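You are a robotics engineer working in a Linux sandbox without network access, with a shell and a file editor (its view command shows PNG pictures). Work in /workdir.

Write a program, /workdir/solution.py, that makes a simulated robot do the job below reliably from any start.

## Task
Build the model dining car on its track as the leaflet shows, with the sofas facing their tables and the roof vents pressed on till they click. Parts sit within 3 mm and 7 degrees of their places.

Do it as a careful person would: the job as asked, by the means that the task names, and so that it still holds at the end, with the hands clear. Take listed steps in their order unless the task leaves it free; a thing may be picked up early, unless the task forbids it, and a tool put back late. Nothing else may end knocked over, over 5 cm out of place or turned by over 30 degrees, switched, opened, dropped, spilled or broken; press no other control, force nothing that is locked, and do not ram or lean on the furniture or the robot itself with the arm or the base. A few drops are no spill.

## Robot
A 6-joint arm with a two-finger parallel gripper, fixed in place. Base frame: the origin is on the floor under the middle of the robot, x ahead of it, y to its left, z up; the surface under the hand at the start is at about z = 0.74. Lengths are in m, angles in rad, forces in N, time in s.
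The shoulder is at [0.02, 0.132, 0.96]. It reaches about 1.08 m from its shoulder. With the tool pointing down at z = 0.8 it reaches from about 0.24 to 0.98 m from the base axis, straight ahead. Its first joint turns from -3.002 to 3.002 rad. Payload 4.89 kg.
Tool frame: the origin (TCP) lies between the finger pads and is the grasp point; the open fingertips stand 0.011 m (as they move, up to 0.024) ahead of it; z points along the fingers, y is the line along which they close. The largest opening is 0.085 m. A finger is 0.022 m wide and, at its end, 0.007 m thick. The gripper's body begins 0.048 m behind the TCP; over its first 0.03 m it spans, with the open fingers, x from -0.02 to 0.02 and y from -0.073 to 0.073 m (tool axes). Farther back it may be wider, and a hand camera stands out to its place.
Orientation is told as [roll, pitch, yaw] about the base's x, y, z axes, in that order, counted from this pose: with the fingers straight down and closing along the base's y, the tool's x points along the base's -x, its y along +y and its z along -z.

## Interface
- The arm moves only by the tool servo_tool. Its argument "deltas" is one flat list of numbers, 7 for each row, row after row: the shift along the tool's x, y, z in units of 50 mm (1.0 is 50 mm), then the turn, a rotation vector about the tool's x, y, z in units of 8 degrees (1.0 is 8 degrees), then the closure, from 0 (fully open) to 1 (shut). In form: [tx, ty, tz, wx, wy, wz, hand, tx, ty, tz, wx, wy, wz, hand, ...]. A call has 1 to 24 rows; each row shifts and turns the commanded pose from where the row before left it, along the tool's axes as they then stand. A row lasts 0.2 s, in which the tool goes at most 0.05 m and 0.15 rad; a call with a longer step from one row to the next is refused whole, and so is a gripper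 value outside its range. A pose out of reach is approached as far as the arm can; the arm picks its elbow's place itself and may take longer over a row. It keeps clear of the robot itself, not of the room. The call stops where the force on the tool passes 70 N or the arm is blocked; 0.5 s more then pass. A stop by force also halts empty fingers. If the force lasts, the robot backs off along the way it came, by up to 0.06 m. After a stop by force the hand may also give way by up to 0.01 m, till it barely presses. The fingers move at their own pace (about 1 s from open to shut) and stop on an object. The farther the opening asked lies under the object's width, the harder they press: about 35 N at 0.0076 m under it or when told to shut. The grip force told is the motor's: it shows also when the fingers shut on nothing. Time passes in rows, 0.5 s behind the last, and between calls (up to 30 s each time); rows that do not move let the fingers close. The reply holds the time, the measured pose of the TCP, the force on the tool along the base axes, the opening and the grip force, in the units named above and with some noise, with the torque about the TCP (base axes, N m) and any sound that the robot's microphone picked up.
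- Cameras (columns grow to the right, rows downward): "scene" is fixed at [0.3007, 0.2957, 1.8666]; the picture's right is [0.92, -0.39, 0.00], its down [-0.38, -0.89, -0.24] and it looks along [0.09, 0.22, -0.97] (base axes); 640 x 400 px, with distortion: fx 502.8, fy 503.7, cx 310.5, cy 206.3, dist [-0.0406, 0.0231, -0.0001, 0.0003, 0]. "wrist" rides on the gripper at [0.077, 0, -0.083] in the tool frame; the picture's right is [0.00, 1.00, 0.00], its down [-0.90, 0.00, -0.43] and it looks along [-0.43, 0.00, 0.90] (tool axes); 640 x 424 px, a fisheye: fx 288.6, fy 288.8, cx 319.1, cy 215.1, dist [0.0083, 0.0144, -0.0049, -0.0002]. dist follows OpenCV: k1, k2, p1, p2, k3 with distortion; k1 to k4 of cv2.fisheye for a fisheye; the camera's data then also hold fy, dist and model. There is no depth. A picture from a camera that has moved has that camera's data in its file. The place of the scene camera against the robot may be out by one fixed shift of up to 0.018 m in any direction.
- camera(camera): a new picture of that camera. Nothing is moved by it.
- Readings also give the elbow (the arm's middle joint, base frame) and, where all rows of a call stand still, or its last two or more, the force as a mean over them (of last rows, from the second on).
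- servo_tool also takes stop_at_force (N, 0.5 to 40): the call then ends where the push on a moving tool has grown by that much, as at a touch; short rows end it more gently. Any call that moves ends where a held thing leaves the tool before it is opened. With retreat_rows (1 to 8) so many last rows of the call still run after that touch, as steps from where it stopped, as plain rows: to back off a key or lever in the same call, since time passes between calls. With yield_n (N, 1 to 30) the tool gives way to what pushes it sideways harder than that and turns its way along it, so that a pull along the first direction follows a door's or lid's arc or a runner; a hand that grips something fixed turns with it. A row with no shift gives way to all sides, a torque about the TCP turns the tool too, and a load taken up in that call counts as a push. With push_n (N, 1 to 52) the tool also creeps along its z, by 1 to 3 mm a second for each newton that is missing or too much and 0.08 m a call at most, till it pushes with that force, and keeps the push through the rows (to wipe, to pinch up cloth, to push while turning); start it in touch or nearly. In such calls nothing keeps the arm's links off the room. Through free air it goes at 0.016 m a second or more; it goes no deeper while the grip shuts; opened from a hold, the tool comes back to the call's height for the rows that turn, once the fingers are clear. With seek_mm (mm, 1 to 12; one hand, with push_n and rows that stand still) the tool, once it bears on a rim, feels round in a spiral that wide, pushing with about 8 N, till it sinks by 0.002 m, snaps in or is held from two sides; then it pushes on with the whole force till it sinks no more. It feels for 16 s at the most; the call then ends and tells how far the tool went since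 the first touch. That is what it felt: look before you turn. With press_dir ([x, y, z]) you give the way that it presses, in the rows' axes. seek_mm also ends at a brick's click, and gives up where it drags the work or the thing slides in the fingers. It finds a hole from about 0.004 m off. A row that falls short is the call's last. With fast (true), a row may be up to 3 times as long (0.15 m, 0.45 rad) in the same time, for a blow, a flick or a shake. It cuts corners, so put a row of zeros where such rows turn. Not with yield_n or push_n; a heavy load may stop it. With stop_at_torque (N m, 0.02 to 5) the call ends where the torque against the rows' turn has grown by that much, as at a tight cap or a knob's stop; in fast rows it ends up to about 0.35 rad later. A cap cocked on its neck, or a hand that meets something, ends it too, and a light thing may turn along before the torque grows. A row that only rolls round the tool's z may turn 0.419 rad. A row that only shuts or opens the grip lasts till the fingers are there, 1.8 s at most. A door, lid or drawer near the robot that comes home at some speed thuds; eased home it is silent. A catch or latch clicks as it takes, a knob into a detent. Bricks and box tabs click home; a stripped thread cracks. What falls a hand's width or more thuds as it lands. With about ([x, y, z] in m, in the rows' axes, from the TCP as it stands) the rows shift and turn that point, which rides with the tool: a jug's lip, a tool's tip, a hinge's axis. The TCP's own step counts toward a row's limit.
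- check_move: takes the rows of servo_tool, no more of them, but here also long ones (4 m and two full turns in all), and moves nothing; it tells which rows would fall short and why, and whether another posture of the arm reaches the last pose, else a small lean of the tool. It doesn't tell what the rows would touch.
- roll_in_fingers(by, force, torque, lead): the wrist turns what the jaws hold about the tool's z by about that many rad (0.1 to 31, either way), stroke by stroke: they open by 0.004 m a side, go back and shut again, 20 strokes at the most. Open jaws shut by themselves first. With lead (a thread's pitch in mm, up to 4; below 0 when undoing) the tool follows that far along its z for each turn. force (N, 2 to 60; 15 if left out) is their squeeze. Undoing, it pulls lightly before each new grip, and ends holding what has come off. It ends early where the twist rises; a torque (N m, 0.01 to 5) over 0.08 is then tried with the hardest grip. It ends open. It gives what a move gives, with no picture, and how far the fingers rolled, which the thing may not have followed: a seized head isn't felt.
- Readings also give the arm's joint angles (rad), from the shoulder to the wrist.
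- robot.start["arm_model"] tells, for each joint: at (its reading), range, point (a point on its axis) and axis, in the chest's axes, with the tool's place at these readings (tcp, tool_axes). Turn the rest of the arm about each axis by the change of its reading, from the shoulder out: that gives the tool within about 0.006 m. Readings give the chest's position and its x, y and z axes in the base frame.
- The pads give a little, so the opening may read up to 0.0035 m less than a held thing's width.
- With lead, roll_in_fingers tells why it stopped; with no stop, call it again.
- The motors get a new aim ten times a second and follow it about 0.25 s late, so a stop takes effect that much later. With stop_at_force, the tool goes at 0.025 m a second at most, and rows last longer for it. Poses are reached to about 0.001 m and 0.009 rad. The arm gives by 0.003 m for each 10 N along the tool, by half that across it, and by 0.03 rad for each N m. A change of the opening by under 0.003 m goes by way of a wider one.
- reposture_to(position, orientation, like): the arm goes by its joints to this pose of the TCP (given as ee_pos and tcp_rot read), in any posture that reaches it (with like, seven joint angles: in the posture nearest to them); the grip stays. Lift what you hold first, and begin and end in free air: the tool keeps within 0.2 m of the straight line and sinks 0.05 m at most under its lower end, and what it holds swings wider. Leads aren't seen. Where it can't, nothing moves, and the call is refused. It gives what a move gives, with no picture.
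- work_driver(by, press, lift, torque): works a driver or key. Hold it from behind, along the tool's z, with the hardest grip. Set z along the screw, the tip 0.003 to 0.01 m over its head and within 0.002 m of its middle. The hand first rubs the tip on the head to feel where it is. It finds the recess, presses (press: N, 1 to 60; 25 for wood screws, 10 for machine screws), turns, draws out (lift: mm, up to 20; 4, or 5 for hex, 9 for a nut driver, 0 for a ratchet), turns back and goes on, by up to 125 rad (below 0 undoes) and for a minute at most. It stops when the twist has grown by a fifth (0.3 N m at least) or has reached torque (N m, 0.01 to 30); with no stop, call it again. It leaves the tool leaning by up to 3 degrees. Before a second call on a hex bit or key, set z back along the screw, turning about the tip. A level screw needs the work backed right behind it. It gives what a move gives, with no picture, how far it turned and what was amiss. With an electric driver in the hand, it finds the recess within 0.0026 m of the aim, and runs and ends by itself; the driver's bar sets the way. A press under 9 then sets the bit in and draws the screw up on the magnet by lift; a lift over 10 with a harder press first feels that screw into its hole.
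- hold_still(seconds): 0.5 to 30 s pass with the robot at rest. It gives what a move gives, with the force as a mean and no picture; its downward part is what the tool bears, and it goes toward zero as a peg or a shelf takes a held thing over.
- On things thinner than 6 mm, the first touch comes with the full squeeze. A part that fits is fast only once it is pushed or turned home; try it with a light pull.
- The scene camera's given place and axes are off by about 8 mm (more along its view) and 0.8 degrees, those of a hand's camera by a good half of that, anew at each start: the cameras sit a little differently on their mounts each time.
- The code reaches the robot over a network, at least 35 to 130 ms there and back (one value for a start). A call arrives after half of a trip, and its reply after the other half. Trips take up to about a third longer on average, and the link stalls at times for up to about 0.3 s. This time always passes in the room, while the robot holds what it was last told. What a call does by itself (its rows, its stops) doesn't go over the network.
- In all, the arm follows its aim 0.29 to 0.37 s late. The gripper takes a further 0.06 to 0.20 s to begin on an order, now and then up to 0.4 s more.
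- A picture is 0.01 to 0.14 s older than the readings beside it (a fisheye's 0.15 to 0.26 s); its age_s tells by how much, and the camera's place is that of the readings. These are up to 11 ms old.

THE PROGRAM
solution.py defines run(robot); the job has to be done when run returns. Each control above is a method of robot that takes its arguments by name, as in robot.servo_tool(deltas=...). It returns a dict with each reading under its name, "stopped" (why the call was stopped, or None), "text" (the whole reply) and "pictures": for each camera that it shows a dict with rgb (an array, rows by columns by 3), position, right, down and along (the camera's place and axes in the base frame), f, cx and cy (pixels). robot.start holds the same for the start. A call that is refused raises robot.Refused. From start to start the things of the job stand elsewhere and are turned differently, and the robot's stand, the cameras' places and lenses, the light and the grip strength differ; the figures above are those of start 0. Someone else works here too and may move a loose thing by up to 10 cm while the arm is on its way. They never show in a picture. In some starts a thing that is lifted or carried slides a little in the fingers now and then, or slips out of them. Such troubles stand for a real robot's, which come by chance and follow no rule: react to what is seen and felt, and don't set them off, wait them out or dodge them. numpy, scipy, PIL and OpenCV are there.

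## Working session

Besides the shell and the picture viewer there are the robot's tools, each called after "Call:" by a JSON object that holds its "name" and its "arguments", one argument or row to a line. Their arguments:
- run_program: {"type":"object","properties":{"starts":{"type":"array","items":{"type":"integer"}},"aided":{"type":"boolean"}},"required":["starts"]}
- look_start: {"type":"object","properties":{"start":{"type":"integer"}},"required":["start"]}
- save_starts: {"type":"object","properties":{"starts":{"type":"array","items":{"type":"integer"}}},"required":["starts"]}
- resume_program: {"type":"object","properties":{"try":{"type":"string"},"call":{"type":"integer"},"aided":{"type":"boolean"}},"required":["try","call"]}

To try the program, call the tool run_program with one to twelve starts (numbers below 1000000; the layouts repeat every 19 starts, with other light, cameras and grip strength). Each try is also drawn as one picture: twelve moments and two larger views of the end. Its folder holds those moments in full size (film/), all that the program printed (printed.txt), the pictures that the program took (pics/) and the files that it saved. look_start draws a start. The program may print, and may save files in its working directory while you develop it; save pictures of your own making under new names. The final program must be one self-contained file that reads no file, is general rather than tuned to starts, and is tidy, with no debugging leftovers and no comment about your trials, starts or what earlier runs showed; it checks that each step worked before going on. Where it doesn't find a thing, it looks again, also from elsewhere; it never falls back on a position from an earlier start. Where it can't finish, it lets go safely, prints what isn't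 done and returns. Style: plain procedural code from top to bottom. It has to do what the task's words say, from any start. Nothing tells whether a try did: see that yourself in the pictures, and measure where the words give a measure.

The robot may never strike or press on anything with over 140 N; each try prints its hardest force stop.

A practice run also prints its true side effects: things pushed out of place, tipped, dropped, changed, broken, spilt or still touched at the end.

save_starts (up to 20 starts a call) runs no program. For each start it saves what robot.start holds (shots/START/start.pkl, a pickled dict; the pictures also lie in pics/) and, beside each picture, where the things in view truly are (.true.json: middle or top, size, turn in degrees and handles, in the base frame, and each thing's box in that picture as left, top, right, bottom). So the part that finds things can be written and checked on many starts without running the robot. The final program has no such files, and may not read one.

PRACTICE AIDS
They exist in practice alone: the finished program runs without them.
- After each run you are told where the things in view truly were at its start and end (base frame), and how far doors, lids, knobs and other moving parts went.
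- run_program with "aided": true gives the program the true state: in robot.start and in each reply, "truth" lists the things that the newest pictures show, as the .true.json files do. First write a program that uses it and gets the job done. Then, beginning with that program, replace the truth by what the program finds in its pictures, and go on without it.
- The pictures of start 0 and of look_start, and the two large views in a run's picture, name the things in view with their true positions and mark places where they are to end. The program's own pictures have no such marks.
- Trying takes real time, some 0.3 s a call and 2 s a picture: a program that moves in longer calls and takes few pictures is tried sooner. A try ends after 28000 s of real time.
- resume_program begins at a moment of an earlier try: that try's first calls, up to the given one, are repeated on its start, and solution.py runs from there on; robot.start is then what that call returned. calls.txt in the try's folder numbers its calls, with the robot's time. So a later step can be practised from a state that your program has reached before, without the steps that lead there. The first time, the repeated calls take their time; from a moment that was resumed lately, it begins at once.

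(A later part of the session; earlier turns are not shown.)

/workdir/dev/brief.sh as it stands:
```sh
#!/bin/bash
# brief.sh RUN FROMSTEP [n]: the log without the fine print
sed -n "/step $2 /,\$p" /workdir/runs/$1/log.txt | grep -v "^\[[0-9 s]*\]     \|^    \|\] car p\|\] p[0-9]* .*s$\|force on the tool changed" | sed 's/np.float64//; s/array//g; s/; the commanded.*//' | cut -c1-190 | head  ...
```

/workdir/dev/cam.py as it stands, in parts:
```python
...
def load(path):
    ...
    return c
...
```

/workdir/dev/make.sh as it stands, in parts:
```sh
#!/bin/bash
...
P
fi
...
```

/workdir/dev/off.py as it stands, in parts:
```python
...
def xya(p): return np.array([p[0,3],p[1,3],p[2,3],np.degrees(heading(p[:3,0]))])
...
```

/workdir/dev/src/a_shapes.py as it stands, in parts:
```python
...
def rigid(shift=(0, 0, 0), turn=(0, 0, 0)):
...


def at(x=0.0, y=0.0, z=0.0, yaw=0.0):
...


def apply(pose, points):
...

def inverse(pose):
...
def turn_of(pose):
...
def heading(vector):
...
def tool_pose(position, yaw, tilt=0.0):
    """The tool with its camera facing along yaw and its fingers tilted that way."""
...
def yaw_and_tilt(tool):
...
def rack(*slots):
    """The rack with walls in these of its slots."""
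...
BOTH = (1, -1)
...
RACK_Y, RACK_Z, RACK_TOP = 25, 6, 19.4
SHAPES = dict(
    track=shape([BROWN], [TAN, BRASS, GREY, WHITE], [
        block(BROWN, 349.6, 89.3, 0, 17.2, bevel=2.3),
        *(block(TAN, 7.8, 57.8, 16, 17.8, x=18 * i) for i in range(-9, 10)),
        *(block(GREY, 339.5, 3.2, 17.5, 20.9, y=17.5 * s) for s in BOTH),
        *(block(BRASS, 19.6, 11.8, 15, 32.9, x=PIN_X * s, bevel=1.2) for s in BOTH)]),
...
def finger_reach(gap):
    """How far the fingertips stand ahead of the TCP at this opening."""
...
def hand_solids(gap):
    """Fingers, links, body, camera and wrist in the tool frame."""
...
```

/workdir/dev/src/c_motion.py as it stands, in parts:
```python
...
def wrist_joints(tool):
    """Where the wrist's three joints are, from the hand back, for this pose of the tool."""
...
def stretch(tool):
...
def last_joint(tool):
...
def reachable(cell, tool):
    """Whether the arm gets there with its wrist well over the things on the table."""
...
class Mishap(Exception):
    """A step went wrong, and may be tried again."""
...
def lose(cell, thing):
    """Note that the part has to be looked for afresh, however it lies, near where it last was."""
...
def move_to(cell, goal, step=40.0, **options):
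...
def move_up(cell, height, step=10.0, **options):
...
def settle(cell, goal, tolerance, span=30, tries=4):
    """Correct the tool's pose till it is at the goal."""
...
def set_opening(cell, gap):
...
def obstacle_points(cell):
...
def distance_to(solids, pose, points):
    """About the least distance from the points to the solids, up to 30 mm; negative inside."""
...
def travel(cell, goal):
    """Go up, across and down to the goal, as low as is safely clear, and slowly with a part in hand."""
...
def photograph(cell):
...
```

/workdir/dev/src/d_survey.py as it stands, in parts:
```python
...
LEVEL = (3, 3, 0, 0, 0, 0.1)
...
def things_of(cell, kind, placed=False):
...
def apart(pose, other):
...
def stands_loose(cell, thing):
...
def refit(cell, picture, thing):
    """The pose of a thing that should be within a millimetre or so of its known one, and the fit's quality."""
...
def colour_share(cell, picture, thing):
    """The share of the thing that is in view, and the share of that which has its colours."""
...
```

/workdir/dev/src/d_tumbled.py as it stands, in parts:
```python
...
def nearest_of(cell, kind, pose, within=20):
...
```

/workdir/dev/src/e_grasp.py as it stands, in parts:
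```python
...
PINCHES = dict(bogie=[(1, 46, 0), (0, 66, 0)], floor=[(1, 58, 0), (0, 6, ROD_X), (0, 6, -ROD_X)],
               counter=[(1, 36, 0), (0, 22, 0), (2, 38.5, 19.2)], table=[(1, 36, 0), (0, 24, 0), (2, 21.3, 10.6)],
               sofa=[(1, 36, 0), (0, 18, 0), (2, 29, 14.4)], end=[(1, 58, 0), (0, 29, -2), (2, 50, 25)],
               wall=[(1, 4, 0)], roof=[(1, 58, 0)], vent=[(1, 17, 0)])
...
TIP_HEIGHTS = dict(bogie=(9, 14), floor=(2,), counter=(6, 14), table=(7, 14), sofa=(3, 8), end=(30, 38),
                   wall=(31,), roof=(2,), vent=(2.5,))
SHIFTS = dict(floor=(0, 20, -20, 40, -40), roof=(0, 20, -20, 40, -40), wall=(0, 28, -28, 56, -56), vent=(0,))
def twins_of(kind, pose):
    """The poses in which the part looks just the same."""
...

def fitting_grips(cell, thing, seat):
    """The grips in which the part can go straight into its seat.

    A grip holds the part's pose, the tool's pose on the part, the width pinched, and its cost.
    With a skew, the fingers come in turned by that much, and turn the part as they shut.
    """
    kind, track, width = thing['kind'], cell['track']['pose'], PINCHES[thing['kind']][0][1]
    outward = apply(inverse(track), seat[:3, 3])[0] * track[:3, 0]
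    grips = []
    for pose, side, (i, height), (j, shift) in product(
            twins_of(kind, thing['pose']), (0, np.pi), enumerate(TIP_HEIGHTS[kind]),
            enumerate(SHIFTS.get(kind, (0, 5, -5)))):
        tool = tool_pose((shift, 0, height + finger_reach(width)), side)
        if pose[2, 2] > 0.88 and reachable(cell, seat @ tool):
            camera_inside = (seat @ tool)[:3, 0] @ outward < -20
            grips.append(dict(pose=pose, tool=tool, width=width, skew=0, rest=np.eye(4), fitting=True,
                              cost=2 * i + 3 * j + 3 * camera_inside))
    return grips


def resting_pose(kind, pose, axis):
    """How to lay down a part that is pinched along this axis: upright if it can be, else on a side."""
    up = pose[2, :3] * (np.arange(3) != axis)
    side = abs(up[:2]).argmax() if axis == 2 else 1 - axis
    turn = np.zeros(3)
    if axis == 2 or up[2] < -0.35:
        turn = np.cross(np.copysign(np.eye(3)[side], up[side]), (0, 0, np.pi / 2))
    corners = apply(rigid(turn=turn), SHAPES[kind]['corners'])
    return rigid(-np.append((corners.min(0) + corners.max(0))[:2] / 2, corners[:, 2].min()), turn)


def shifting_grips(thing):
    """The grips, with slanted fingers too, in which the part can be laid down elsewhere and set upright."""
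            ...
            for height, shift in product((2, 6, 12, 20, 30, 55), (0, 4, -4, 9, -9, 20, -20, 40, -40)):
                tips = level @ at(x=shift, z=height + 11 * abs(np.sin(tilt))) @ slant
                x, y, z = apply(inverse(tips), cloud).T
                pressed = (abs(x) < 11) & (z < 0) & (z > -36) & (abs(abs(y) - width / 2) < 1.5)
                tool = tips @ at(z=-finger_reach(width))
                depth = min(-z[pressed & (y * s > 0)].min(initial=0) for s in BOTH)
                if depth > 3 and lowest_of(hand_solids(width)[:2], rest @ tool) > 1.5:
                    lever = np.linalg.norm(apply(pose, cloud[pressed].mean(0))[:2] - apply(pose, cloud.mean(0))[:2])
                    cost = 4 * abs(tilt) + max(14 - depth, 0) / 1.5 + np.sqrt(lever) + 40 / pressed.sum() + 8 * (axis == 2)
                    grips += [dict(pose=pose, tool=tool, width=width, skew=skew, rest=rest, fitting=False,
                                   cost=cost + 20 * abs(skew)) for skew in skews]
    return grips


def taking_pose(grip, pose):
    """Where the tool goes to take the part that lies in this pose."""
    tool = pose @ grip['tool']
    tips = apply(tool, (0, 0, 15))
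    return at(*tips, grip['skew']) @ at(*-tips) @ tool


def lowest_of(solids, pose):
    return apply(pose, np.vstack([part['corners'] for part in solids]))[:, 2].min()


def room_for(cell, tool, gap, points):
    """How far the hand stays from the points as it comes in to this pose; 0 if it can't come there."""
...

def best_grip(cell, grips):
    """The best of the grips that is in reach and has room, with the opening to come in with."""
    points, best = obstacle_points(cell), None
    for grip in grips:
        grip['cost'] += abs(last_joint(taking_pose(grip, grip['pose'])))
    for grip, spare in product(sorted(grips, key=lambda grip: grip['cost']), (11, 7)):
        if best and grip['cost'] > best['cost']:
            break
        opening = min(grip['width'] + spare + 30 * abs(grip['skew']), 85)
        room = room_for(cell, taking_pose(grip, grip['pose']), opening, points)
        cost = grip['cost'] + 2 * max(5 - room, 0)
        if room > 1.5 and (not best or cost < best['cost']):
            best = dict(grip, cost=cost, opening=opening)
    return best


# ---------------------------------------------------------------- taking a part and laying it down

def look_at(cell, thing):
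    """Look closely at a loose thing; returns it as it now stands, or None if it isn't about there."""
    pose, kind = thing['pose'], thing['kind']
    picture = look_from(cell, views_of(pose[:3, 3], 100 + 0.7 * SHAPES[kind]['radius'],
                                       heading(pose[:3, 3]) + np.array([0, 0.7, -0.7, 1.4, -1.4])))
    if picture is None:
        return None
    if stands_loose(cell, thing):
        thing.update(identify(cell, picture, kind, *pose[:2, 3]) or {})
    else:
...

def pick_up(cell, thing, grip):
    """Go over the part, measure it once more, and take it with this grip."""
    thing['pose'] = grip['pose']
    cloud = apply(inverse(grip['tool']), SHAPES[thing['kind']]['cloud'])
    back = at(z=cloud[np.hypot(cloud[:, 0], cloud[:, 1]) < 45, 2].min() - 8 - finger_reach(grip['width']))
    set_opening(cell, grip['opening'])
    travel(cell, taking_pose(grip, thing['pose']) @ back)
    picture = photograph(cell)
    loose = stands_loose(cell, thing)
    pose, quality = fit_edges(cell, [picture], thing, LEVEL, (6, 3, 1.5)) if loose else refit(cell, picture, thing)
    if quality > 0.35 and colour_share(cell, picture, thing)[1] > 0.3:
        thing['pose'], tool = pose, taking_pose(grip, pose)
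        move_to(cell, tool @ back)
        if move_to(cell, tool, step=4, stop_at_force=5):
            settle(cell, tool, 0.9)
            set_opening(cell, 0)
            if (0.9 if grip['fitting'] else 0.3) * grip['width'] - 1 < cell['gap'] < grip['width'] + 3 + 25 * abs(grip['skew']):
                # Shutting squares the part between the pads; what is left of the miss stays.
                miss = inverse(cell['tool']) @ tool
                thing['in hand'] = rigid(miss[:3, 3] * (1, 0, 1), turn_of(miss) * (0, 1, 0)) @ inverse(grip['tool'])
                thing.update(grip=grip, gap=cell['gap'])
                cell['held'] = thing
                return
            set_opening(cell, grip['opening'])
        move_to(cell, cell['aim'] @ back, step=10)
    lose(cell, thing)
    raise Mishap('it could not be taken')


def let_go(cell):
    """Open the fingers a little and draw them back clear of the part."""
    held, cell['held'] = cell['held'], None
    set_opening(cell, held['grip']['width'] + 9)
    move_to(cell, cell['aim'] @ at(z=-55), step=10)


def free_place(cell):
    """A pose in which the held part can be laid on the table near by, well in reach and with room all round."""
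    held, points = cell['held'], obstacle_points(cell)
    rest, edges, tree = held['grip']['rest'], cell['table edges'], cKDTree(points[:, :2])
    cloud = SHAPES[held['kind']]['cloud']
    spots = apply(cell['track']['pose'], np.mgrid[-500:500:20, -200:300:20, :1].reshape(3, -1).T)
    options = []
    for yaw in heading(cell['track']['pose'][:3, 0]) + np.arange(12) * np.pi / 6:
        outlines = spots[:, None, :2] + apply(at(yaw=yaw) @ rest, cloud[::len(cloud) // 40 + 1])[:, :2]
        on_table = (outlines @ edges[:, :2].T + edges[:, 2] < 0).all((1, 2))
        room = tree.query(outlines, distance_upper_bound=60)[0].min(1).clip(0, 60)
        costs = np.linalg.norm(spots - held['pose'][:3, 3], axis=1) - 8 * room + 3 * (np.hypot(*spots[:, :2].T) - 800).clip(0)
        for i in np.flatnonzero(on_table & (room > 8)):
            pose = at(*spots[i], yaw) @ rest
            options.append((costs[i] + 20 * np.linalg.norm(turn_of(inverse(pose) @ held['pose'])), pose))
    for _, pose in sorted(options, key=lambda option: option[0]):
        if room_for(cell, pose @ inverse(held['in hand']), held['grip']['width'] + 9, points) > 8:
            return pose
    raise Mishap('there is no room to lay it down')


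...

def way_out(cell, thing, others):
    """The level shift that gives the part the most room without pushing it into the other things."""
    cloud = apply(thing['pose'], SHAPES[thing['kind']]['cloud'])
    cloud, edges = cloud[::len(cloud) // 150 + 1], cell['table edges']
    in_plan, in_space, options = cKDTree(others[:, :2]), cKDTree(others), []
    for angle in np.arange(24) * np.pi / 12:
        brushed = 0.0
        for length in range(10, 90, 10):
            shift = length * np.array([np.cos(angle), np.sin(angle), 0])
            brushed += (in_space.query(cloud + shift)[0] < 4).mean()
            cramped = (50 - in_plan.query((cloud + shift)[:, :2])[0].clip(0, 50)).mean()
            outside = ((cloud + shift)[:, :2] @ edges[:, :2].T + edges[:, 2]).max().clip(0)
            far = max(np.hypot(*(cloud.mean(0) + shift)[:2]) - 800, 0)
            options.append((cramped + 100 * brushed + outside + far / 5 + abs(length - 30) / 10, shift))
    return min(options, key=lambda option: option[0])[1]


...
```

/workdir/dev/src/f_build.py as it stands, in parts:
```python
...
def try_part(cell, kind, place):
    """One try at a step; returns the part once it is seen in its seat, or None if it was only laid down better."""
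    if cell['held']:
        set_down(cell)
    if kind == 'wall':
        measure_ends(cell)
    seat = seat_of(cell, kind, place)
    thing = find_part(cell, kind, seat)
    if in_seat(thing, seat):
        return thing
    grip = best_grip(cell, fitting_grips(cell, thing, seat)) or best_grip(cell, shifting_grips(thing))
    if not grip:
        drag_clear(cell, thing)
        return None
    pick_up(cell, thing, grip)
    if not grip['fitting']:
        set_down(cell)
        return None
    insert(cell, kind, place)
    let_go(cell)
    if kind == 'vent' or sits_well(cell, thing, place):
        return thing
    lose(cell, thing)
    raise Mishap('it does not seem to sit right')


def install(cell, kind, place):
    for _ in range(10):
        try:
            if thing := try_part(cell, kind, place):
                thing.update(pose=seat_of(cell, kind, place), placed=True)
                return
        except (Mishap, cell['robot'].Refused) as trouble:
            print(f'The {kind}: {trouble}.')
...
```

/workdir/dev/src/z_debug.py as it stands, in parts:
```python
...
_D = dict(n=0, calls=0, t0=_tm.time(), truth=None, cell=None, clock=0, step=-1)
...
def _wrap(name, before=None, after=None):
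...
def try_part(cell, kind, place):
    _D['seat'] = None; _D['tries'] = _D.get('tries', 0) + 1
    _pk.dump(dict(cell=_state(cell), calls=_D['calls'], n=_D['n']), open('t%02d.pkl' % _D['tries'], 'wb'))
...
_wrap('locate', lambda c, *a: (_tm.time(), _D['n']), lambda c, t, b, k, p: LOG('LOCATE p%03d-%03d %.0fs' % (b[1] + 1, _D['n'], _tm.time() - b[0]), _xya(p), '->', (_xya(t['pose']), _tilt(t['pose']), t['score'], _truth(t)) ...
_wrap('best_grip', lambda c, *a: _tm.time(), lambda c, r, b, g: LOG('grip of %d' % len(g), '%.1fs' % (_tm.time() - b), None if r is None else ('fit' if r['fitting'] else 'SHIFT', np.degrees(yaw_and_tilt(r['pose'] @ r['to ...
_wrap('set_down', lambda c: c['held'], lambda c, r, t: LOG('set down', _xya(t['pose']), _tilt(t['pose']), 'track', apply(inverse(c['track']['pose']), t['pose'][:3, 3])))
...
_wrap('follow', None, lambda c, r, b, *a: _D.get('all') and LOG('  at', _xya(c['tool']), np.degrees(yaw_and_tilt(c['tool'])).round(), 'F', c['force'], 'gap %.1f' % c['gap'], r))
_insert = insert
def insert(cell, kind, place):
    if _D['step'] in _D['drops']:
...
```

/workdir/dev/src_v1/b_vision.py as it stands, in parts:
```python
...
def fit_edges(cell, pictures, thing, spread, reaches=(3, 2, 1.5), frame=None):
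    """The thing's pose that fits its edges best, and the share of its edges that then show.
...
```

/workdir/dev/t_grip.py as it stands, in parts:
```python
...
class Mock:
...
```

Call:
{"name": "resume_program", "arguments": {
  "try": "020_start3",
  "call": 435,
  "aided": true
}}

```text
start 3: the program ran to its end; ended at 1157 s after 85 calls; force stops 0; side effects: none; picture: runs/021_start3/film.png
truly, at the start (base frame, m): bogie middle [0.603, 0.471, 0.755], turned 18.0 degrees; bogie middle [0.523, -0.096, 0.755], turned -34.0 degrees; carriage floor middle [0.555, 0.14, 0.781], turned -96.0 degrees; model sofa middle [0.494, 0.484, 0.754], turned -31.0 degrees; model sofa middle [0.658, 0.629, 0.754], turned -92.0 degrees; model sofa middle [0.537, -0.304, 0.754], turned 85.0 degrees; model sofa middle [0.495, -0.23, 0.754], turned -104.0 degrees; model table middle [0.704, 0.411, 0.75], turned -143.0 degrees; model table middle [0.505, 0.614, 0.75], turned 87.0 degrees; model counter middle [0.576, 0.622, 0.759], turned -84.0 degrees; carriage end middle [0.554, -0.2, 0.765], turned -17.0 degrees; carriage end middle [0.711, -0.142, 0.765], turned 7.0 degrees; window wall middle [0.788, 0.433, 0.771], turned -90.0 degrees; window wall middle [0.838, 0.433, 0.771], turned -90.0 degrees; carriage roof middle [0.759, 0.091, 0.748], turned -89.0 degrees; roof vent middle [0.666, -0.243, 0.747], turned 128.0 degrees
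truly, at the end (base frame, m): carriage floor middle [0.666, 0.15, 0.824], turned -90.0 degrees; carriage end middle [0.667, 0.289, 0.818], turned 90.0 degrees; window wall middle [0.643, 0.15, 0.818], turned -90.0 degrees; carriage roof middle [0.666, 0.15, 0.85], turned -90.0 degrees; roof vent middle [0.666, 0.287, 0.866], turned 67.0 degrees; roof vent middle [0.665, 0.012, 0.866], turned 39.0 degrees; track plinth middle [0.665, 0.15, 0.756], turned -90.0 degrees; slotted rack middle [0.813, 0.433, 0.75], turned -90.0 degrees; leaflet middle [0.937, 0.056, 0.873], turned -92.0 degrees
The dining car is built.
```

```bash
cd /workdir/dev; ./brief.sh 021_start3 14 50
```

```text
[435 0s] ===== step 14 roof (0, 0, 103, 0) real 791
[439 975s] found roof [759.22  89.92 740.36  91.46] tilt 0 TRUE d [-0.2  1.1  0.3] yaw -89.0 tilt 0
[439 975s] grip of 20 0.4s None
[439 975s] grip of 73 1.5s None
[439 975s] way out [ 15.   -25.98   0.  ]
[440 982s]   at [ 761.87   90.5   950.3  -173.58] [6. 0.] F [-0.11 -0.08 -0.05] gap 0.0 True
[441 984s]   at [ 758.37   98.9   793.8  -179.89] [0. 0.] F [ 0.21  0.1  -0.29] gap 0.0 True
[442 987s]   at [ 758.47  100.8   778.7  -179.89] [0. 0.] F [0.3 0.4 0.4] gap 0.0 False
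[443 990s]   at [ 773.87   74.8   778.7  -179.89] [0. 0.] F [-0.34  1.31  4.21] gap 0.0 True
[444 992s]   at [ 773.87   75.8   822.1  -179.89] [0. 0.] F [0.06 0.24 0.36] gap 0.0 True
[444 992s] DRAGGED roof [759.22  89.92 740.36  91.46] -> [774.22  63.94 740.36  91.46] 12s
[456 1019s] LOCATE p082-085 39s [774.22  63.94 740.36  91.46] -> (([774.49,  63.83, 740.36, -88.67]), 'tilt 0', (1.9021401409774312), 'TRUE d [-0.5  1.2  0.3] yaw -89.0 tilt 0')
[456 1019s] found roof [774.49  63.83 740.36 -88.67] tilt 0 TRUE d [-0.5  1.2  0.3] yaw -89.0 tilt 0
[456 1019s] grip of 20 0.1s ('fit', [-89.0, 0.0], 0, 58, 69, ([ 0.  ,  0.  , 21.24]), 'cost 1.4', 'stretch 606')
[464 1045s] pick p086 gap 58.2 F [0.16 0.09 0.14] [-0.1   0.    0.29  0.   -2.    0.  ] TRUE d [-0.2  1.5  0.3] yaw -89.0 tilt 0
[467 1051s] in hand p087 [ 0.    0.13 -0.07  0.01  0.92 -0.31] gap 58.2  TRUE d [1.22 0.19 0.2 ] tilt 1
[468 1053s] hover [-0.12  0.67 25.67  2.99 -1.08 -1.37] TRUE d [ 0.3  1.  -0.4] yaw -90.0 tilt 0
[474 1068s] lower -> 0.17
[477 1072s] CHECK p088 roof True vs seat [-0.53  0.16 -1.45] TRUE d [-0.2  1.6 -0.7] yaw -90.0 tilt 0
[477 1072s] ===== step 15 vent (137.5, 0, 118, 0) real 925
[480 1077s] found vent [ 792.95 -126.3   740.36    4.15] tilt 0 TRUE d [-1.   1.3 -0.8] yaw -77.0 tilt 0
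[480 1077s] grip of 24 0.0s ('fit', [-26.0, 0.0], 0, 17, 28, ([ 0.  ,  0.  , 26.72]), 'cost 0.1', 'stretch 633')
[486 1088s] pick p090 gap 17.0 F [-0.05 -0.02  0.09] [ 0.19  0.    0.91 -0.    0.    0.  ] TRUE d [-0.2  1.3  0.2] yaw -77.0 tilt 0
[489 1096s] in hand p091 [ 0.33  0.02  0.01 -0.01  0.32  0.  ] gap 17.0  TRUE d [ 0.32 -0.34  0.38] tilt 0
[491 1099s] hover [-0.41  0.19 11.59 -2.01  1.68  1.26] TRUE d [-0.4 -0.  -0.4] yaw 39.0 tilt 0
[494 1106s] SOUND snap
[494 1106s] lower -> 0.39
[494 1106s] lower -> 1.00
[496 1110s] ===== step 16 vent (-137.5, 0, 118, 0) real 981
[500 1118s] found vent [ 666.93 -243.41  740.36    2.36] tilt 0 TRUE d [-0.9  0.4 -0.8] yaw 128.0 tilt 0
[500 1118s] grip of 24 0.0s ('fit', [-28.0, 0.0], 0, 17, 28, ([ 0.  ,  0.  , 26.72]), 'cost 0.1', 'stretch 542')
[509 1132s] pick p093 gap 16.7 F [-0.31  0.2   0.15] [ 0.54  0.   -0.48  0.    2.    0.  ] TRUE d [-1.   1.4  0.2] yaw 128.0 tilt 0
[513 1143s] in hand p094 [ 0.18  0.04  0.   -0.02  0.15  0.01] gap 16.7  TRUE d [ 0.78 -0.28  0.56] tilt 0
[514 1145s] hover [-0.25 -0.69 11.99 -2.97 -4.86  2.73] TRUE d [ 0.2  1.3 -0.8] yaw 67.0 tilt 1
[517 1152s] SOUND snap
[517 1152s] lower -> 0.69
[517 1152s] lower -> 1.00
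[520 1157s] fix [ 3.28  0.97  7.92  0.36 -6.09  0.92] [-0.03 -0.7   0.  ] [ 76.76   0.01 -83.25] table 740.36 real 1051
```

```bash
cd /workdir/dev; python - <<'E'
p='src/e_grasp.py'; s=open(p).read()

a=s.index('def fitting_grips'); b=s.index('def resting_pose')
s=s[:a]+'''def grip_of(pose, tool, width, cost, rest=None, way=None, spares=(11, 7)):
    """A grip on a part that lies in this pose, with the tool's pose on the part and the width pinched.

    The fingers come in at the first pose of way, wider by one of the spares, and shut at its last.
    A grip with a rest only serves to lay the part down elsewhere, that way up.
    """
    return dict(pose=pose, tool=tool, width=width, cost=cost, rest=rest, way=way or [tool], spares=spares)


def fitting_grips(cell, thing, seat):
    """The grips in which the part can go straight into its seat."""
    kind, track, width = thing['kind'], cell['track']['pose'], PINCHES[thing['kind']][0][1]
    outward = apply(inverse(track), seat[:3, 3])[0] * track[:3, 0]
    grips = []
    for pose, side, (i, height), (j, shift) in product(
            twins_of(kind, thing['pose']), (0, np.pi), enumerate(TIP_HEIGHTS[kind]),
            enumerate(SHIFTS.get(kind, (0, 5, -5)))):
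        tool = tool_pose((shift, 0, height + finger_reach(width)), side)
        if pose[2, 2] > 0.88 and reachable(cell, seat @ tool):
            camera_inside = (seat @ tool)[:3, 0] @ outward < -20
            grips.append(grip_of(pose, tool, width, 2 * i + 3 * j + 3 * camera_inside))
    return grips


'''+s[b:]

s=s.replace('''                    cost = 4 * abs(tilt) + max(14 - depth, 0) / 1.5 + np.sqrt(lever) + 40 / pressed.sum() + 8 * (axis == 2)
                    grips += [dict(pose=pose, tool=tool, width=width, skew=skew, rest=rest, fitting=False,
                                   cost=cost + 20 * abs(skew)) for skew in skews]
    return grips
''','''                    cost = 4 * abs(tilt) + max(14 - depth, 0) / 1.5 + np.sqrt(lever) + 40 / pressed.sum()
                    grips += [grip_of(pose, tool, width, cost + 8 * (axis == 2) + 20 * abs(skew), rest,
                                      [skewed(pose, tool, skew)], np.array([11, 7]) + 30 * abs(skew))
                              for skew in skews]
    return grips
''')
a=s.index('def taking_pose'); b=s.index('def lowest_of')
s=s[:a]+'''def skewed(pose, tool, skew):
    """The tool's pose on the part, turned about the plumb line; the fingers then turn the part as they shut."""
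    tips = apply(tool, (0, 0, 15))
    return rigid(tips, skew * pose[2, :3]) @ at(*-tips) @ tool


def face_up(wall_pose):
    return max(twins_of('wall', wall_pose), key=lambda pose: pose[2, 1])


def flat_grips(wall_pose):
    """The grips across a fallen wall's height, in which it can be laid over an edge of the rack."""
    pose, face = face_up(wall_pose), rigid((0, -2.1, 24.8), (-np.pi / 2, 0, 0))
    return [grip_of(pose, face @ tool_pose((shift, 0, 0.8 + finger_reach(49.6)), side), 49.6, 3 * j, np.eye(4))
            for side in (0, np.pi) for j, shift in enumerate(SHIFTS['wall']) if pose[2, 1] > 0.85]


def scooping_grips(wall_pose):
    """The grips for a fallen wall with room under its top edge: one finger raises that edge, then both shut."""
    pose, edge = face_up(wall_pose), np.array([0, -2.1, 49.6])
    raised = rigid(turn=(min(np.arcsin(pose[2, 2].clip(-1, 1)) - 0.61, 0), 0, 0))
    grips = []
    for side, (j, shift) in product((0, np.pi), enumerate(SHIFTS['wall'])):
        tool = tool_pose((shift, 0, 36.6 + finger_reach(4)), side)
        way = [at(*edge - apply(raised, edge)) @ raised @ at(y=5.5) @ tool, raised @ at(y=9) @ tool]
        grips.append(grip_of(pose, tool, 4, 3 * j, way=way, spares=(18,)))
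    return grips if pose[2, 2] > -0.1 and abs(pose[2, 0]) < 0.3 else []


'''+s[b:]

a=s.index('def best_grip'); b=s.index('# ---------------------------------------------------------------- taking a part')
s=s[:a]+'''def best_grip(cell, grips):
    """The best of the grips that is in reach and has room, with the opening to come in with."""
    points, best = obstacle_points(cell), None
    for grip in grips:
        grip['cost'] += abs(last_joint(grip['pose'] @ grip['way'][0]))
    for grip in sorted(grips, key=lambda grip: grip['cost']):
        for spare in grip['spares']:
            if best and grip['cost'] > best['cost']:
                return best
            opening = min(grip['width'] + spare, 85)
            room = room_for(cell, grip['pose'] @ grip['way'][0], opening, points)
            cost = grip['cost'] + 2 * max(5 - room, 0)
            if room > 1.5 and (not best or cost < best['cost']):
                best = dict(grip, cost=cost, opening=opening)
    return best


def choose_grip(cell, thing, seat):
    """A grip that takes the part straight to its seat, else one to lay it down better with, else None."""
    if grip := best_grip(cell, fitting_grips(cell, thing, seat)):
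        return grip
    if thing['kind'] == 'wall':
        return best_grip(cell, scooping_grips(thing['pose'])) or best_grip(cell, flat_grips(thing['pose']))
    return best_grip(cell, shifting_grips(thing))


'''+s[b:]

a=s.index('def pick_up'); b=s.index('def let_go')
s=s[:a]+'''def pick_up(cell, thing, grip):
    """Go over the part, measure it once more, and take it with this grip."""
    thing['pose'], width = grip['pose'], grip['width']
    cloud = apply(inverse(grip['tool']), SHAPES[thing['kind']]['cloud'])
    back = at(z=cloud[np.hypot(cloud[:, 0], cloud[:, 1]) < 45, 2].min() - 8 - finger_reach(width))
    set_opening(cell, grip['opening'])
    travel(cell, thing['pose'] @ grip['way'][0] @ back)
    picture = photograph(cell)
    loose = stands_loose(cell, thing)
    pose, quality = fit_edges(cell, [picture], thing, LEVEL, (6, 3, 1.5)) if loose else refit(cell, picture, thing)
    if quality > 0.35 and colour_share(cell, picture, thing)[1] > 0.3:
        thing['pose'], way = pose, [pose @ tool for tool in grip['way']]
        move_to(cell, way[0] @ back)
        if all(move_to(cell, tool, step=4, stop_at_force=5) for tool in way):
            settle(cell, way[-1], 0.9)
            set_opening(cell, 0)
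            if (0.9 if grip['rest'] is None else 0.3) * width - 1 < cell['gap'] < width + grip['spares'][-1] - 4:
                # Shutting squares the part between the pads; what is left of the miss stays.
                miss = inverse(cell['tool']) @ way[-1]
                thing['in hand'] = rigid(miss[:3, 3] * (1, 0, 1), turn_of(miss) * (0, 1, 0)) @ inverse(grip['tool'])
                thing.update(grip=grip, gap=cell['gap'])
                cell['held'] = thing
                return
            set_opening(cell, grip['opening'])
        move_to(cell, cell['aim'] @ back, step=10)
    lose(cell, thing)
    raise Mishap('it could not be taken')


'''+s[b:]

a=s.index('def free_place'); b=s.index('def way_out')
s=s[:a]+'''def table_places(cell):
    """Poses in which the held part can lie on the table: first those near by, well in reach and with much room."""
    held, edges, tree = cell['held'], cell['table edges'], cKDTree(obstacle_points(cell)[:, :2])
    rest = np.eye(4) if held['grip']['rest'] is None else held['grip']['rest']
    cloud = SHAPES[held['kind']]['cloud']
    spots = apply(cell['track']['pose'], np.mgrid[-500:500:20, -200:300:20, :1].reshape(3, -1).T)
    costs = np.linalg.norm(spots - held['pose'][:3, 3], axis=1) + 3 * (np.hypot(*spots[:, :2].T) - 800).clip(0)
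    options = []
    for yaw in heading(cell['track']['pose'][:3, 0]) + np.arange(12) * np.pi / 6:
        outlines = spots[:, None, :2] + apply(at(yaw=yaw) @ rest, cloud[::len(cloud) // 40 + 1])[:, :2]
        on_table = (outlines @ edges[:, :2].T + edges[:, 2] < 0).all((1, 2))
        room = tree.query(outlines, distance_upper_bound=60)[0].min(1).clip(0, 60)
        turn = np.linalg.norm(turn_of(inverse(at(yaw=yaw) @ rest) @ held['pose']))
        options += [(costs[i] - 8 * room[i] + 20 * turn, at(*spots[i], yaw) @ rest)
                    for i in np.flatnonzero(on_table & (room > 8))]
    return [pose for _, pose in sorted(options, key=lambda option: option[0])]


def rack_places(cell):
    """Poses for the held wall: upright in a slot of the rack, or flat on it with its top edge standing out."""
    held, rack_pose = cell['held'], things_of(cell, 'empty_rack', True)[0]['pose']
    if held['grip']['rest'] is None:
        poses = [pose for side in BOTH for pose in twins_of('wall', rack_pose @ at(0, RACK_Y * side, RACK_Z))]
    else:
        ledges = [rack_pose @ at(yaw=k * np.pi / 2) @ rigid((0, 29.6 - half, RACK_TOP + 2.1), (np.pi / 2, 0, 0))
                  for k, half in enumerate((42, 140, 42, 140))]
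        poses = [pose for pose in ledges if best_grip(cell, scooping_grips(pose))]
    others = [thing for thing in cell['things'] if thing is not held and thing['kind'] != 'empty_rack']
    points = obstacle_points(dict(cell, things=others))
    return sorted((pose for pose in poses if distance_to(SHAPES['wall']['solids'], pose, points) > 3),
                  key=lambda pose: apart(pose, held['pose']))


def set_down(cell):
    """Lay the held part on a free place of the table, or a wall on the rack."""
    held, points = cell['held'], obstacle_points(cell)
    places, room = (rack_places(cell), 1.5) if held['kind'] == 'wall' else (table_places(cell), 8)
    for tool in (place @ inverse(held['in hand']) for place in places):
        if room_for(cell, tool, held['grip']['width'] + 9, points) > room:
            travel(cell, at(z=20) @ tool)
            move_up(cell, -24, step=1.5, stop_at_force=3)
            let_go(cell)
            lose(cell, held)
            return
    raise Mishap('there is no room to lay it down')


'''+s[b:]
open(p,'w').write(s)

p='src/f_build.py'; s=open(p).read()
s=s.replace("grip = best_grip(cell, fitting_grips(cell, thing, seat)) or best_grip(cell, shifting_grips(thing))","grip = choose_grip(cell, thing, seat)")
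s=s.replace("if not grip['fitting']:","if grip['rest'] is not None:")
s=s.replace("for _ in range(10):\n        try:\n            if thing := try_part","for _ in range(14):\n        try:\n            if thing := try_part")
open(p,'w').write(s)
p='src/z_debug.py'; s=open(p).read()
s=s.replace("('fit' if r['fitting'] else 'SHIFT', np.degrees(yaw_and_tilt(r['pose'] @ r['tool'])).round().tolist(), r['skew'], r['width']","('SHIFT' if r['rest'] is not None else 'SCOOP' if len(r['way']) > 1 else 'fit', np.degrees(yaw_and_tilt(r['pose'] @ r['way'][0])).round().tolist(), r['width']")
s=s.replace("stretch(r['pose'] @ r['tool'])","stretch(r['pose'] @ r['way'][0])")
open(p,'w').write(s)
E
grep -n "fitting\b\|'skew'\|taking_pose\|free_place" src/*.py
cat > t_wall.py <<'E'
exec(open('/workdir/dev/t_grip.py').read().split("for run in")[0])
import glob
runs=sorted(glob.glob('/workdir/runs/020_*'))+['/workdir/runs/016_start10','/workdir/runs/016_start13']
for run in runs:
  for st in (12,13):
    try: cell=pickle.load(open(f'{run}/s{st}.pkl','rb'))['cell']
    except FileNotFoundError: continue
    cell['aim']=cell['tool']; cell['robot']=Mock(cell); cell['lost']=None
    w=nearest_of(cell,'wall',cell['track']['pose'],np.inf)
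    w['pose']=rigid((w['pose'][0,3],w['pose'][1,3],800),(np.pi/2,0,0))
    g=flat_grips(w['pose'])
    out=[]
    for gg in (g[0],g[5]):
        w.update({'in hand':inverse(gg['tool']),'grip':gg,'gap':49.6}); cell['held']=w
        rack_=things_of(cell,'empty_rack',True)[0]['pose']; pts=obstacle_points(cell)
        out.append([(apply(inverse(rack_),p[:3,3]).round()[:2].tolist(),round(room_for(cell,p@gg['tool'],58.6,pts),1)) for p in rack_places(cell)])
    print(run[-11:],st,'rack r=%.0f'%np.hypot(*rack_[:2,3]),out[0],[x[1] for x in out[1]])
E
python t_wall.py
```

```text
src/a_shapes.py:5:found by colour and outline in the hand camera's pictures, then measured by fitting the
020_start11 12 rack r=781 [] []
020_start11 13 rack r=781 [] []
020_start12 12 rack r=918 [] []
020_start12 13 rack r=918 [] []
020_start15 12 rack r=888 [] []
020_start15 13 rack r=888 [([-110.0, 0.0], np.float64(2.6))] [0.0]
020_start18 12 rack r=892 [] []
020_start18 13 rack r=892 [] []
/020_start3 12 rack r=921 [] []
/020_start3 13 rack r=921 [] []
/020_start4 12 rack r=875 [] []
/020_start4 13 rack r=875 [] []
/020_start5 12 rack r=888 [] []
/020_start5 13 rack r=888 [] []
/020_start6 12 rack r=809 [] []
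/020_start6 13 rack r=809 [] []
/020_start7 12 rack r=858 [] []
/020_start7 13 rack r=858 [([-110.0, 0.0], np.float64(2.6))] [0.0]
/020_start8 12 rack r=904 [] []
/020_start8 13 rack r=904 [] []
/020_start9 12 rack r=796 [] []
/020_start9 13 rack r=796 [] []Traceback (most recent call last):
  File "/workdir/dev/t_wall.py", line 15, in <module>
    rack_=things_of(cell,'empty_rack',True)[0]['pose']; pts=obstacle_points(cell)
          ~~~~~~~~~~~~~~~~~~~~~~~~~~~~~~~~~^^^
IndexError: list index out of range
```

```bash
cd /workdir/dev; grep -n "^def " src/e_grasp.py | tr '\n' ' '; cat > t_wall2.py <<'E'
exec(open('/workdir/dev/t_grip.py').read().split("for run in")[0])
runs=sorted(glob.glob('/workdir/runs/020_*'))
for run in runs:
  for st in (12,):
    try: cell=pickle.load(open(f'{run}/s{st}.pkl','rb'))['cell']
    except FileNotFoundError: continue
    w=nearest_of(cell,'wall',cell['track']['pose'],np.inf); cell['held']=w
    R=things_of(cell,'empty_rack',True)[0]['pose']; T=cell['track']['pose']
    print(run[-11:],'rack',xya(R),'in track',apply(inverse(T),R[:3,3]).round(), [(t['kind'],xya(inverse(R)@t['pose']).round()[[0,1,3]].tolist()) for t in cell['things'] if t['kind'] in('roof','vent','track')])
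    pts=obstacle_points(cell)
    for k,half in enumerate((42,140,42,140)):
        P=R@at(yaw=k*np.pi/2)@rigid((0,29.6-half,RACK_TOP+2.1),(np.pi/2,0,0))
        o=[]
        for g in scooping_grips(P)[::5]:
            t=g['pose']@g['way'][0]; j=wrist_joints(t)
            o.append('low %.1f stretch %.0f last %.1f wristz %.0f dist %.1f'%(lowest_of(hand_solids(22),t)-cell['table'],stretch(t),last_joint(t),j[:,2].min()-cell['table'],distance_to(hand_solids(22),t,pts)))
        print('    ',k,' | '.join(o))
E
python t_wall2.py
```

```text
15:def twins_of(kind, pose): 21:def grip_of(pose, tool, width, cost, rest=None, way=None, spares=(11, 7)): 30:def fitting_grips(cell, thing, seat): 45:def resting_pose(kind, pose, axis): 56:def shifting_grips(thing): 90:def skewed(pose, tool, skew): 96:def face_up(wall_pose): 100:def flat_grips(wall_pose): 107:def scooping_grips(wall_pose): 119:def lowest_of(solids, pose): 123:def room_for(cell, tool, gap, points): 136:def best_grip(cell, grips): 153:def choose_grip(cell, thing, seat): 164:def look_at(cell, thing): 179:def find_part(cell, kind, seat): 195:def pick_up(cell, thing, grip): 224:def let_go(cell): 231:def table_places(cell): 249:def rack_places(cell): 264:def set_down(cell): 278:def way_out(cell, thing, others): 295:def drag_clear(cell, thing): 020_start11 rack [216.1  750.82 740.96 132.06] in track [-327.  118.   -0.] [('track', [-333.0, 102.0, -177.0]), ('roof', [-415.0, -32.0, -3.0]), ('vent', [-703.0, 253.0, -132.0]), ('vent', [-662.0, 253.0, -132.0])]
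     0 low 3.1 stretch 925 last -1.4 wristz 171 dist 8.2 | low 3.1 stretch 925 last 1.8 wristz 171 dist 8.2
     1 low 3.1 stretch 946 last -2.1 wristz 171 dist 7.1 | low 3.1 stretch 946 last 1.1 wristz 171 dist 7.1
     2 low 3.1 stretch 507 last 2.0 wristz 96 dist 6.5 | low 3.1 stretch 507 last -1.1 wristz 96 dist 6.5
     3 low 3.1 stretch 513 last -0.1 wristz 171 dist -10.4 | low 3.1 stretch 513 last 3.0 wristz 171 dist 5.2
020_start12 rack [303.2  866.25 740.21 134.87] in track [-298.  112.    0.] [('track', [-298.0, 112.0, -180.0]), ('roof', [-402.0, -24.0, 5.0]), ('vent', [-636.0, 213.0, -137.0]), ('vent', [-595.0, 201.0, -134.0])]
     0 low 3.1 stretch 1072 last -1.4 wristz 171 dist 8.2 | low 3.1 stretch 1072 last 1.7 wristz 171 dist 8.2
     1 low 3.1 stretch 1042 last -2.2 wristz 171 dist 7.1 | low 3.1 stretch 1042 last 1.0 wristz 171 dist 7.1
     2 low 3.1 stretch 619 last 1.9 wristz 93 dist 6.5 | low 3.1 stretch 619 last -1.3 wristz 93 dist 6.5
     3 low 3.1 stretch 678 last -0.1 wristz 171 dist -4.2 | low 3.1 stretch 678 last 3.0 wristz 171 dist -2.3
020_start15 rack [315.05 829.8  740.95 143.3 ] in track [-365.   93.   -0.] [('track', [-347.0, 146.0, 172.0]), ('roof', [-432.0, 17.0, -9.0]), ('vent', [-569.0, 155.0, -150.0]), ('vent', [-681.0, 342.0, -149.0])]
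     0 low 3.1 stretch 1056 last -1.5 wristz 171 dist 8.2 | low 3.1 stretch 1056 last 1.7 wristz 171 dist 8.2
     1 low 3.1 stretch 959 last -2.3 wristz 171 dist 7.1 | low 3.1 stretch 959 last 0.8 wristz 171 dist 7.1
     2 low 3.1 stretch 566 last 1.7 wristz 90 dist 6.5 | low 3.1 stretch 566 last -1.4 wristz 90 dist 6.5
     3 low 3.1 stretch 716 last -0.4 wristz 171 dist -1.7 | low 3.1 stretch 716 last 2.7 wristz 171 dist 6.8
020_start18 rack [277.35 847.41 740.34 135.54] in track [-303.  130.   -0.] [('track', [-301.0, 133.0, 179.0]), ('roof', [-364.0, -43.0, -2.0]), ('vent', [-537.0, 133.0, -142.0]), ('vent', [-610.0, 5.0, -141.0])]
     0 low 3.1 stretch 1046 last -1.4 wristz 171 dist -19.0 | low 3.1 stretch 1046 last 1.7 wristz 171 dist -19.0
     1 low 3.1 stretch 1021 last -2.2 wristz 171 dist 7.1 | low 3.1 stretch 1021 last 1.0 wristz 171 dist 7.1
     2 low 3.1 stretch 596 last 1.9 wristz 93 dist 6.5 | low 3.1 stretch 596 last -1.3 wristz 93 dist 6.5
     3 low 3.1 stretch 651 last -0.1 wristz 171 dist 4.3 | low 3.1 stretch 651 last 3.0 wristz 171 dist 4.3
/020_start3 rack [813.2  431.58 740.36  90.02] in track [-282.  148.   -0.] [('track', [-282.0, 148.0, -180.0]), ('roof', [-342.0, 51.0, 3.0]), ('vent', [-675.0, 146.0, -96.0]), ('vent', [-558.0, 21.0, -90.0])]
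     0 low 3.1 stretch 1040 last -1.4 wristz 171 dist 8.2 | low 3.1 stretch 1040 last 1.7 wristz 171 dist 8.2
     1 low 3.1 stretch 1013 last -2.2 wristz 171 dist 7.1 | low 3.1 stretch 1013 last 1.0 wristz 171 dist 7.1
     2 low 3.1 stretch 589 last 1.9 wristz 93 dist 6.5 | low 3.1 stretch 589 last -1.3 wristz 93 dist 6.5
     3 low 3.1 stretch 646 last -0.2 wristz 171 dist 6.8 | low 3.1 stretch 646 last 3.0 wristz 171 dist -15.3
/020_start4 rack [305.53 820.43 740.41 138.19] in track [-315.  132.    0.] [('track', [-307.0, 149.0, 177.0]), ('roof', [-377.0, 25.0, 10.0]), ('vent', [-482.0, 335.0, -138.0]), ('vent', [-607.0, 279.0, -139.0])]
     0 low 3.1 stretch 1036 last -1.4 wristz 171 dist 3.7 | low 3.1 stretch 1036 last 1.7 wristz 171 dist 8.2
     1 low 3.1 stretch 978 last -2.2 wristz 171 dist 7.1 | low 3.1 stretch 978 last 0.9 wristz 171 dist 7.1
     2 low 3.1 stretch 566 last 1.8 wristz 91 dist 6.5 | low 3.1 stretch 566 last -1.3 wristz 91 dist 6.5
     3 low 3.1 stretch 667 last -0.3 wristz 171 dist 6.6 | low 3.1 stretch 667 last 2.8 wristz 171 dist 6.6
/020_start5 rack [253.1  850.77 740.25 131.36] in track [-322.  115.    0.] [('track', [-329.0, 95.0, -176.0]), ('roof', [-375.0, -28.0, 5.0]), ('vent', [-541.0, 44.0, -137.0]), ('vent', [-395.0, -100.0, -137.0])]
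     0 low 3.1 stretch 1031 last -1.4 wristz 171 dist 8.2 | low 3.1 stretch 1031 last 1.8 wristz 171 dist 8.2
     1 low 3.1 stretch 1046 last -2.1 wristz 171 dist 7.1 | low 3.1 stretch 1046 last 1.0 wristz 171 dist 7.1
     2 low 3.1 stretch 609 last 2.0 wristz 96 dist 6.5 | low 3.1 stretch 609 last -1.2 wristz 96 dist 6.5
     3 low 3.1 stretch 612 last 0.0 wristz 168 dist -13.6 | low 3.1 stretch 612 last -3.1 wristz 168 dist -2.3
/020_start6 rack [234.8  774.57 740.34 135.59] in track [-332.  149.   -0.] [('track', [-331.0, 152.0, 179.0]), ('roof', [-362.0, 21.0, 8.0]), ('vent', [-590.0, 191.0, -136.0]), ('vent', [-425.0, 318.0, -136.0])]
     0 low 3.1 stretch 962 last -1.4 wristz 171 dist 8.2 | low 3.1 stretch 962 last 1.7 wristz 171 dist 8.2
     1 low 3.1 stretch 951 last -2.1 wristz 171 dist 7.1 | low 3.1 stretch 951 last 1.0 wristz 171 dist 7.1
     2 low 3.1 stretch 521 last 1.9 wristz 94 dist 6.5 | low 3.1 stretch 521 last -1.2 wristz 94 dist 6.5
     3 low 3.1 stretch 567 last -0.2 wristz 171 dist 0.2 | low 3.1 stretch 567 last 2.9 wristz 171 dist 0.2
/020_start7 rack [268.   814.78 740.35 134.95] in track [-336.  100.   -0.] [('track', [-336.0, 100.0, -180.0]), ('roof', [-433.0, -32.0, -6.0]), ('vent', [-682.0, 74.0, -141.0]), ('vent', [-755.0, 53.0, -141.0])]
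     0 low 3.1 stretch 1011 last -1.4 wristz 171 dist 8.2 | low 3.1 stretch 1011 last 1.7 wristz 171 dist 8.2
     1 low 3.1 stretch 991 last -2.2 wristz 171 dist 7.1 | low 3.1 stretch 991 last 1.0 wristz 171 dist 7.1
     2 low 3.1 stretch 565 last 1.9 wristz 93 dist 6.5 | low 3.1 stretch 565 last -1.2 wristz 93 dist 6.5
     3 low 3.1 stretch 615 last -0.2 wristz 171 dist -10.6 | low 3.1 stretch 615 last 3.0 wristz 171 dist 6.8
/020_start8 rack [378.84 820.84 740.54 137.8 ] in track [-362.  133.    0.] [('track', [-355.0, 151.0, 177.0]), ('roof', [-397.0, 25.0, -4.0]), ('vent', [-718.0, 288.0, -137.0]), ('vent', [-559.0, 308.0, -138.0])]
     0 low 3.1 stretch 1067 last -1.5 wristz 171 dist 8.2 | low 3.1 stretch 1067 last 1.7 wristz 171 dist 8.2
     1 low 3.1 stretch 978 last -2.3 wristz 171 dist 7.1 | low 3.1 stretch 978 last 0.8 wristz 171 dist 7.1
     2 low 3.1 stretch 581 last 1.7 wristz 90 dist 6.5 | low 3.1 stretch 581 last -1.4 wristz 90 dist 6.5
     3 low 3.1 stretch 718 last -0.4 wristz 171 dist -2.3 | low 3.1 stretch 718 last 2.8 wristz 171 dist -2.3
/020_start9 rack [281.75 744.83 740.61 137.21] in track [-328.  111.    0.] [('track', [-324.0, 124.0, 178.0]), ('roof', [-393.0, 17.0, -1.0]), ('vent', [-659.0, 304.0, -137.0]), ('vent', [-591.0, 314.0, -137.0])]
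     0 low 3.1 stretch 955 last -1.4 wristz 171 dist -11.4 | low 3.1 stretch 955 last 1.7 wristz 171 dist -2.7
     1 low 3.1 stretch 908 last -2.2 wristz 171 dist 7.1 | low 3.1 stretch 908 last 0.9 wristz 171 dist 7.1
     2 low 3.1 stretch 491 last 1.8 wristz 91 dist 6.5 | low 3.1 stretch 491 last -1.3 wristz 91 dist 6.5
     3 low 3.1 stretch 589 last -0.4 wristz 171 dist -2.3 | low 3.1 stretch 589 last 2.8 wristz 171 dist -2.3
```

```bash
cd /workdir/dev; python - <<'E'
p='src/e_grasp.py'; s=open(p).read()
s=s.replace("np.arcsin(pose[2, 2].clip(-1, 1)) - 0.61, 0)","np.arcsin(pose[2, 2].clip(-1, 1)) - np.pi / 4, 0)")
s=s.replace("@ raised @ at(y=5.5) @ tool, raised @ at(y=9) @ tool]","@ raised @ at(y=8.4) @ tool, raised @ at(y=11.4) @ tool]")
s=s.replace("spares=(18,)","spares=(23,)")
s=s.replace('''        ledges = [rack_pose @ at(yaw=k * np.pi / 2) @ rigid((0, 29.6 - half, RACK_TOP + 2.1), (np.pi / 2, 0, 0))
                  for k, half in enumerate((42, 140, 42, 140))]
''','''        edges = [(x, 42 * side, np.pi * (side > 0)) for x in (0, 70, -70) for side in BOTH]
        edges += [(140 * side, 0, side * np.pi / 2) for side in BOTH]
        ledges = [rack_pose @ at(x, y, RACK_TOP, yaw) @ rigid((0, 29.6, 2.1), (np.pi / 2, 0, 0)) for x, y, yaw in edges]
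''')
open(p,'w').write(s)
E
sed -i "s#runs=sorted(glob.glob('/workdir/runs/020_\*'))+.*#runs=sorted(glob.glob('/workdir/runs/020_*'))+['/workdir/runs/019_start10']#; s/round(room_for(cell,p@gg\['tool'\],58.6,pts),1)/float(round(room_for(cell,p@gg['tool'],58.6,pts),1))/" t_wall.py; python t_wall.py
```

```text
020_start11 12 rack r=781 [([-0.0, 12.0], 2.6), ([70.0, 12.0], 2.6), ([-70.0, 12.0], 2.6)] [2.6, 2.6, 2.6]
020_start11 13 rack r=781 [([-0.0, 12.0], 2.6), ([70.0, 12.0], 2.6), ([-70.0, 12.0], 2.6)] [2.6, 2.6, 2.6]
020_start12 12 rack r=918 [([0.0, 12.0], 2.6), ([-70.0, 12.0], 2.6), ([70.0, 12.0], 2.6)] [2.6, 2.6, 2.6]
020_start12 13 rack r=918 [([0.0, 12.0], 2.6), ([-70.0, 12.0], 2.6), ([70.0, 12.0], 2.6)] [2.6, 2.6, 2.6]
020_start15 12 rack r=888 [([-0.0, 12.0], 2.6), ([-70.0, 12.0], 2.6), ([70.0, 12.0], 2.6)] [2.6, 2.6, 2.6]
020_start15 13 rack r=888 [([-0.0, 12.0], 2.6), ([-70.0, 12.0], 2.6), ([70.0, 12.0], 2.6), ([-110.0, 0.0], 2.6)] [2.6, 2.6, 2.6, 0.0]
020_start18 12 rack r=892 [([0.0, 12.0], 2.6), ([70.0, 12.0], 2.6), ([-70.0, 12.0], 2.6)] [2.6, 2.6, 2.6]
020_start18 13 rack r=892 [([0.0, 12.0], 2.6), ([70.0, 12.0], 2.6), ([-70.0, 12.0], 2.6)] [2.6, 2.6, 2.6]
/020_start3 12 rack r=921 [([-0.0, 12.0], 2.6), ([-70.0, 12.0], 2.6), ([70.0, 12.0], 2.6)] [2.6, 2.6, 2.6]
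/020_start3 13 rack r=921 [([-0.0, 12.0], 2.6), ([-70.0, 12.0], 2.6), ([70.0, 12.0], 2.6)] [2.6, 2.6, 2.6]
/020_start4 12 rack r=875 [([-0.0, 12.0], 2.6), ([-70.0, 12.0], 2.6), ([70.0, 12.0], 2.6)] [2.6, 2.6, 2.6]
/020_start4 13 rack r=875 [([-0.0, 12.0], 2.6), ([-70.0, 12.0], 2.6), ([70.0, 12.0], 2.6)] [2.6, 2.6, 2.6]
/020_start5 12 rack r=888 [([0.0, 12.0], 2.6), ([70.0, 12.0], 2.6)] [2.6, 2.6]
/020_start5 13 rack r=888 [([0.0, 12.0], 2.6), ([70.0, 12.0], 2.6)] [2.6, 2.6]
/020_start6 12 rack r=809 [([-0.0, 12.0], 2.6), ([70.0, 12.0], 2.6), ([-70.0, 12.0], 2.6)] [2.6, 2.6, 2.6]
/020_start6 13 rack r=809 [([-0.0, 12.0], 2.6), ([70.0, 12.0], 2.6), ([-70.0, 12.0], 2.6)] [2.6, 2.6, 2.6]
/020_start7 12 rack r=858 [([-0.0, 12.0], 2.6), ([70.0, 12.0], 2.6)] [2.6, 2.6]
/020_start7 13 rack r=858 [([-0.0, 12.0], 2.6), ([70.0, 12.0], 2.6), ([-110.0, 0.0], 2.6)] [2.6, 2.6, 0.0]
/020_start8 12 rack r=904 [([0.0, 12.0], 2.6), ([-70.0, 12.0], 2.6), ([70.0, 12.0], 2.6)] [2.6, 2.6, 2.6]
/020_start8 13 rack r=904 [([0.0, 12.0], 2.6), ([-70.0, 12.0], 2.6), ([70.0, 12.0], 2.6)] [2.6, 2.6, 2.6]
/020_start9 12 rack r=796 [([0.0, 12.0], 2.6), ([-70.0, 12.0], 2.6), ([70.0, 12.0], 2.6)] [2.6, 2.6, 2.6]
/020_start9 13 rack r=796 [([0.0, 12.0], 2.6), ([-70.0, 12.0], 2.6), ([70.0, 12.0], 2.6)] [2.6, 2.6, 2.6]
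019_start10 12 rack r=775 [([0.0, 12.0], 2.6), ([-70.0, 12.0], 2.6), ([70.0, 12.0], 2.6)] [2.6, 2.6, 2.6]
019_start10 13 rack r=775 [([0.0, 12.0], 2.6), ([-70.0, 12.0], 2.6), ([70.0, 12.0], 2.6), ([-110.0, 0.0], 2.6)] [2.6, 2.6, 2.6, 0.0]
```

```bash
cd /workdir/dev; python - <<'E'
p='src/z_debug.py'; s=open(p).read()
s=s.replace("_insert = insert\n","""_wrap('pick_up', lambda c, t, g: _D.update(all=t['kind'] == 'wall' and t['pose'][2, 2] < 0.9), lambda c, *a: _D.update(all=False))
_insert = insert
""")
s=s.replace("_D['seat'] = None; _D['tries']","_D['seat'] = None; _D['all'] = False; _D['tries']")
open(p,'w').write(s)
E
./make.sh resume 020_start18 t19
```

```text
resume at call 461
1671 /workdir/solution.py
```

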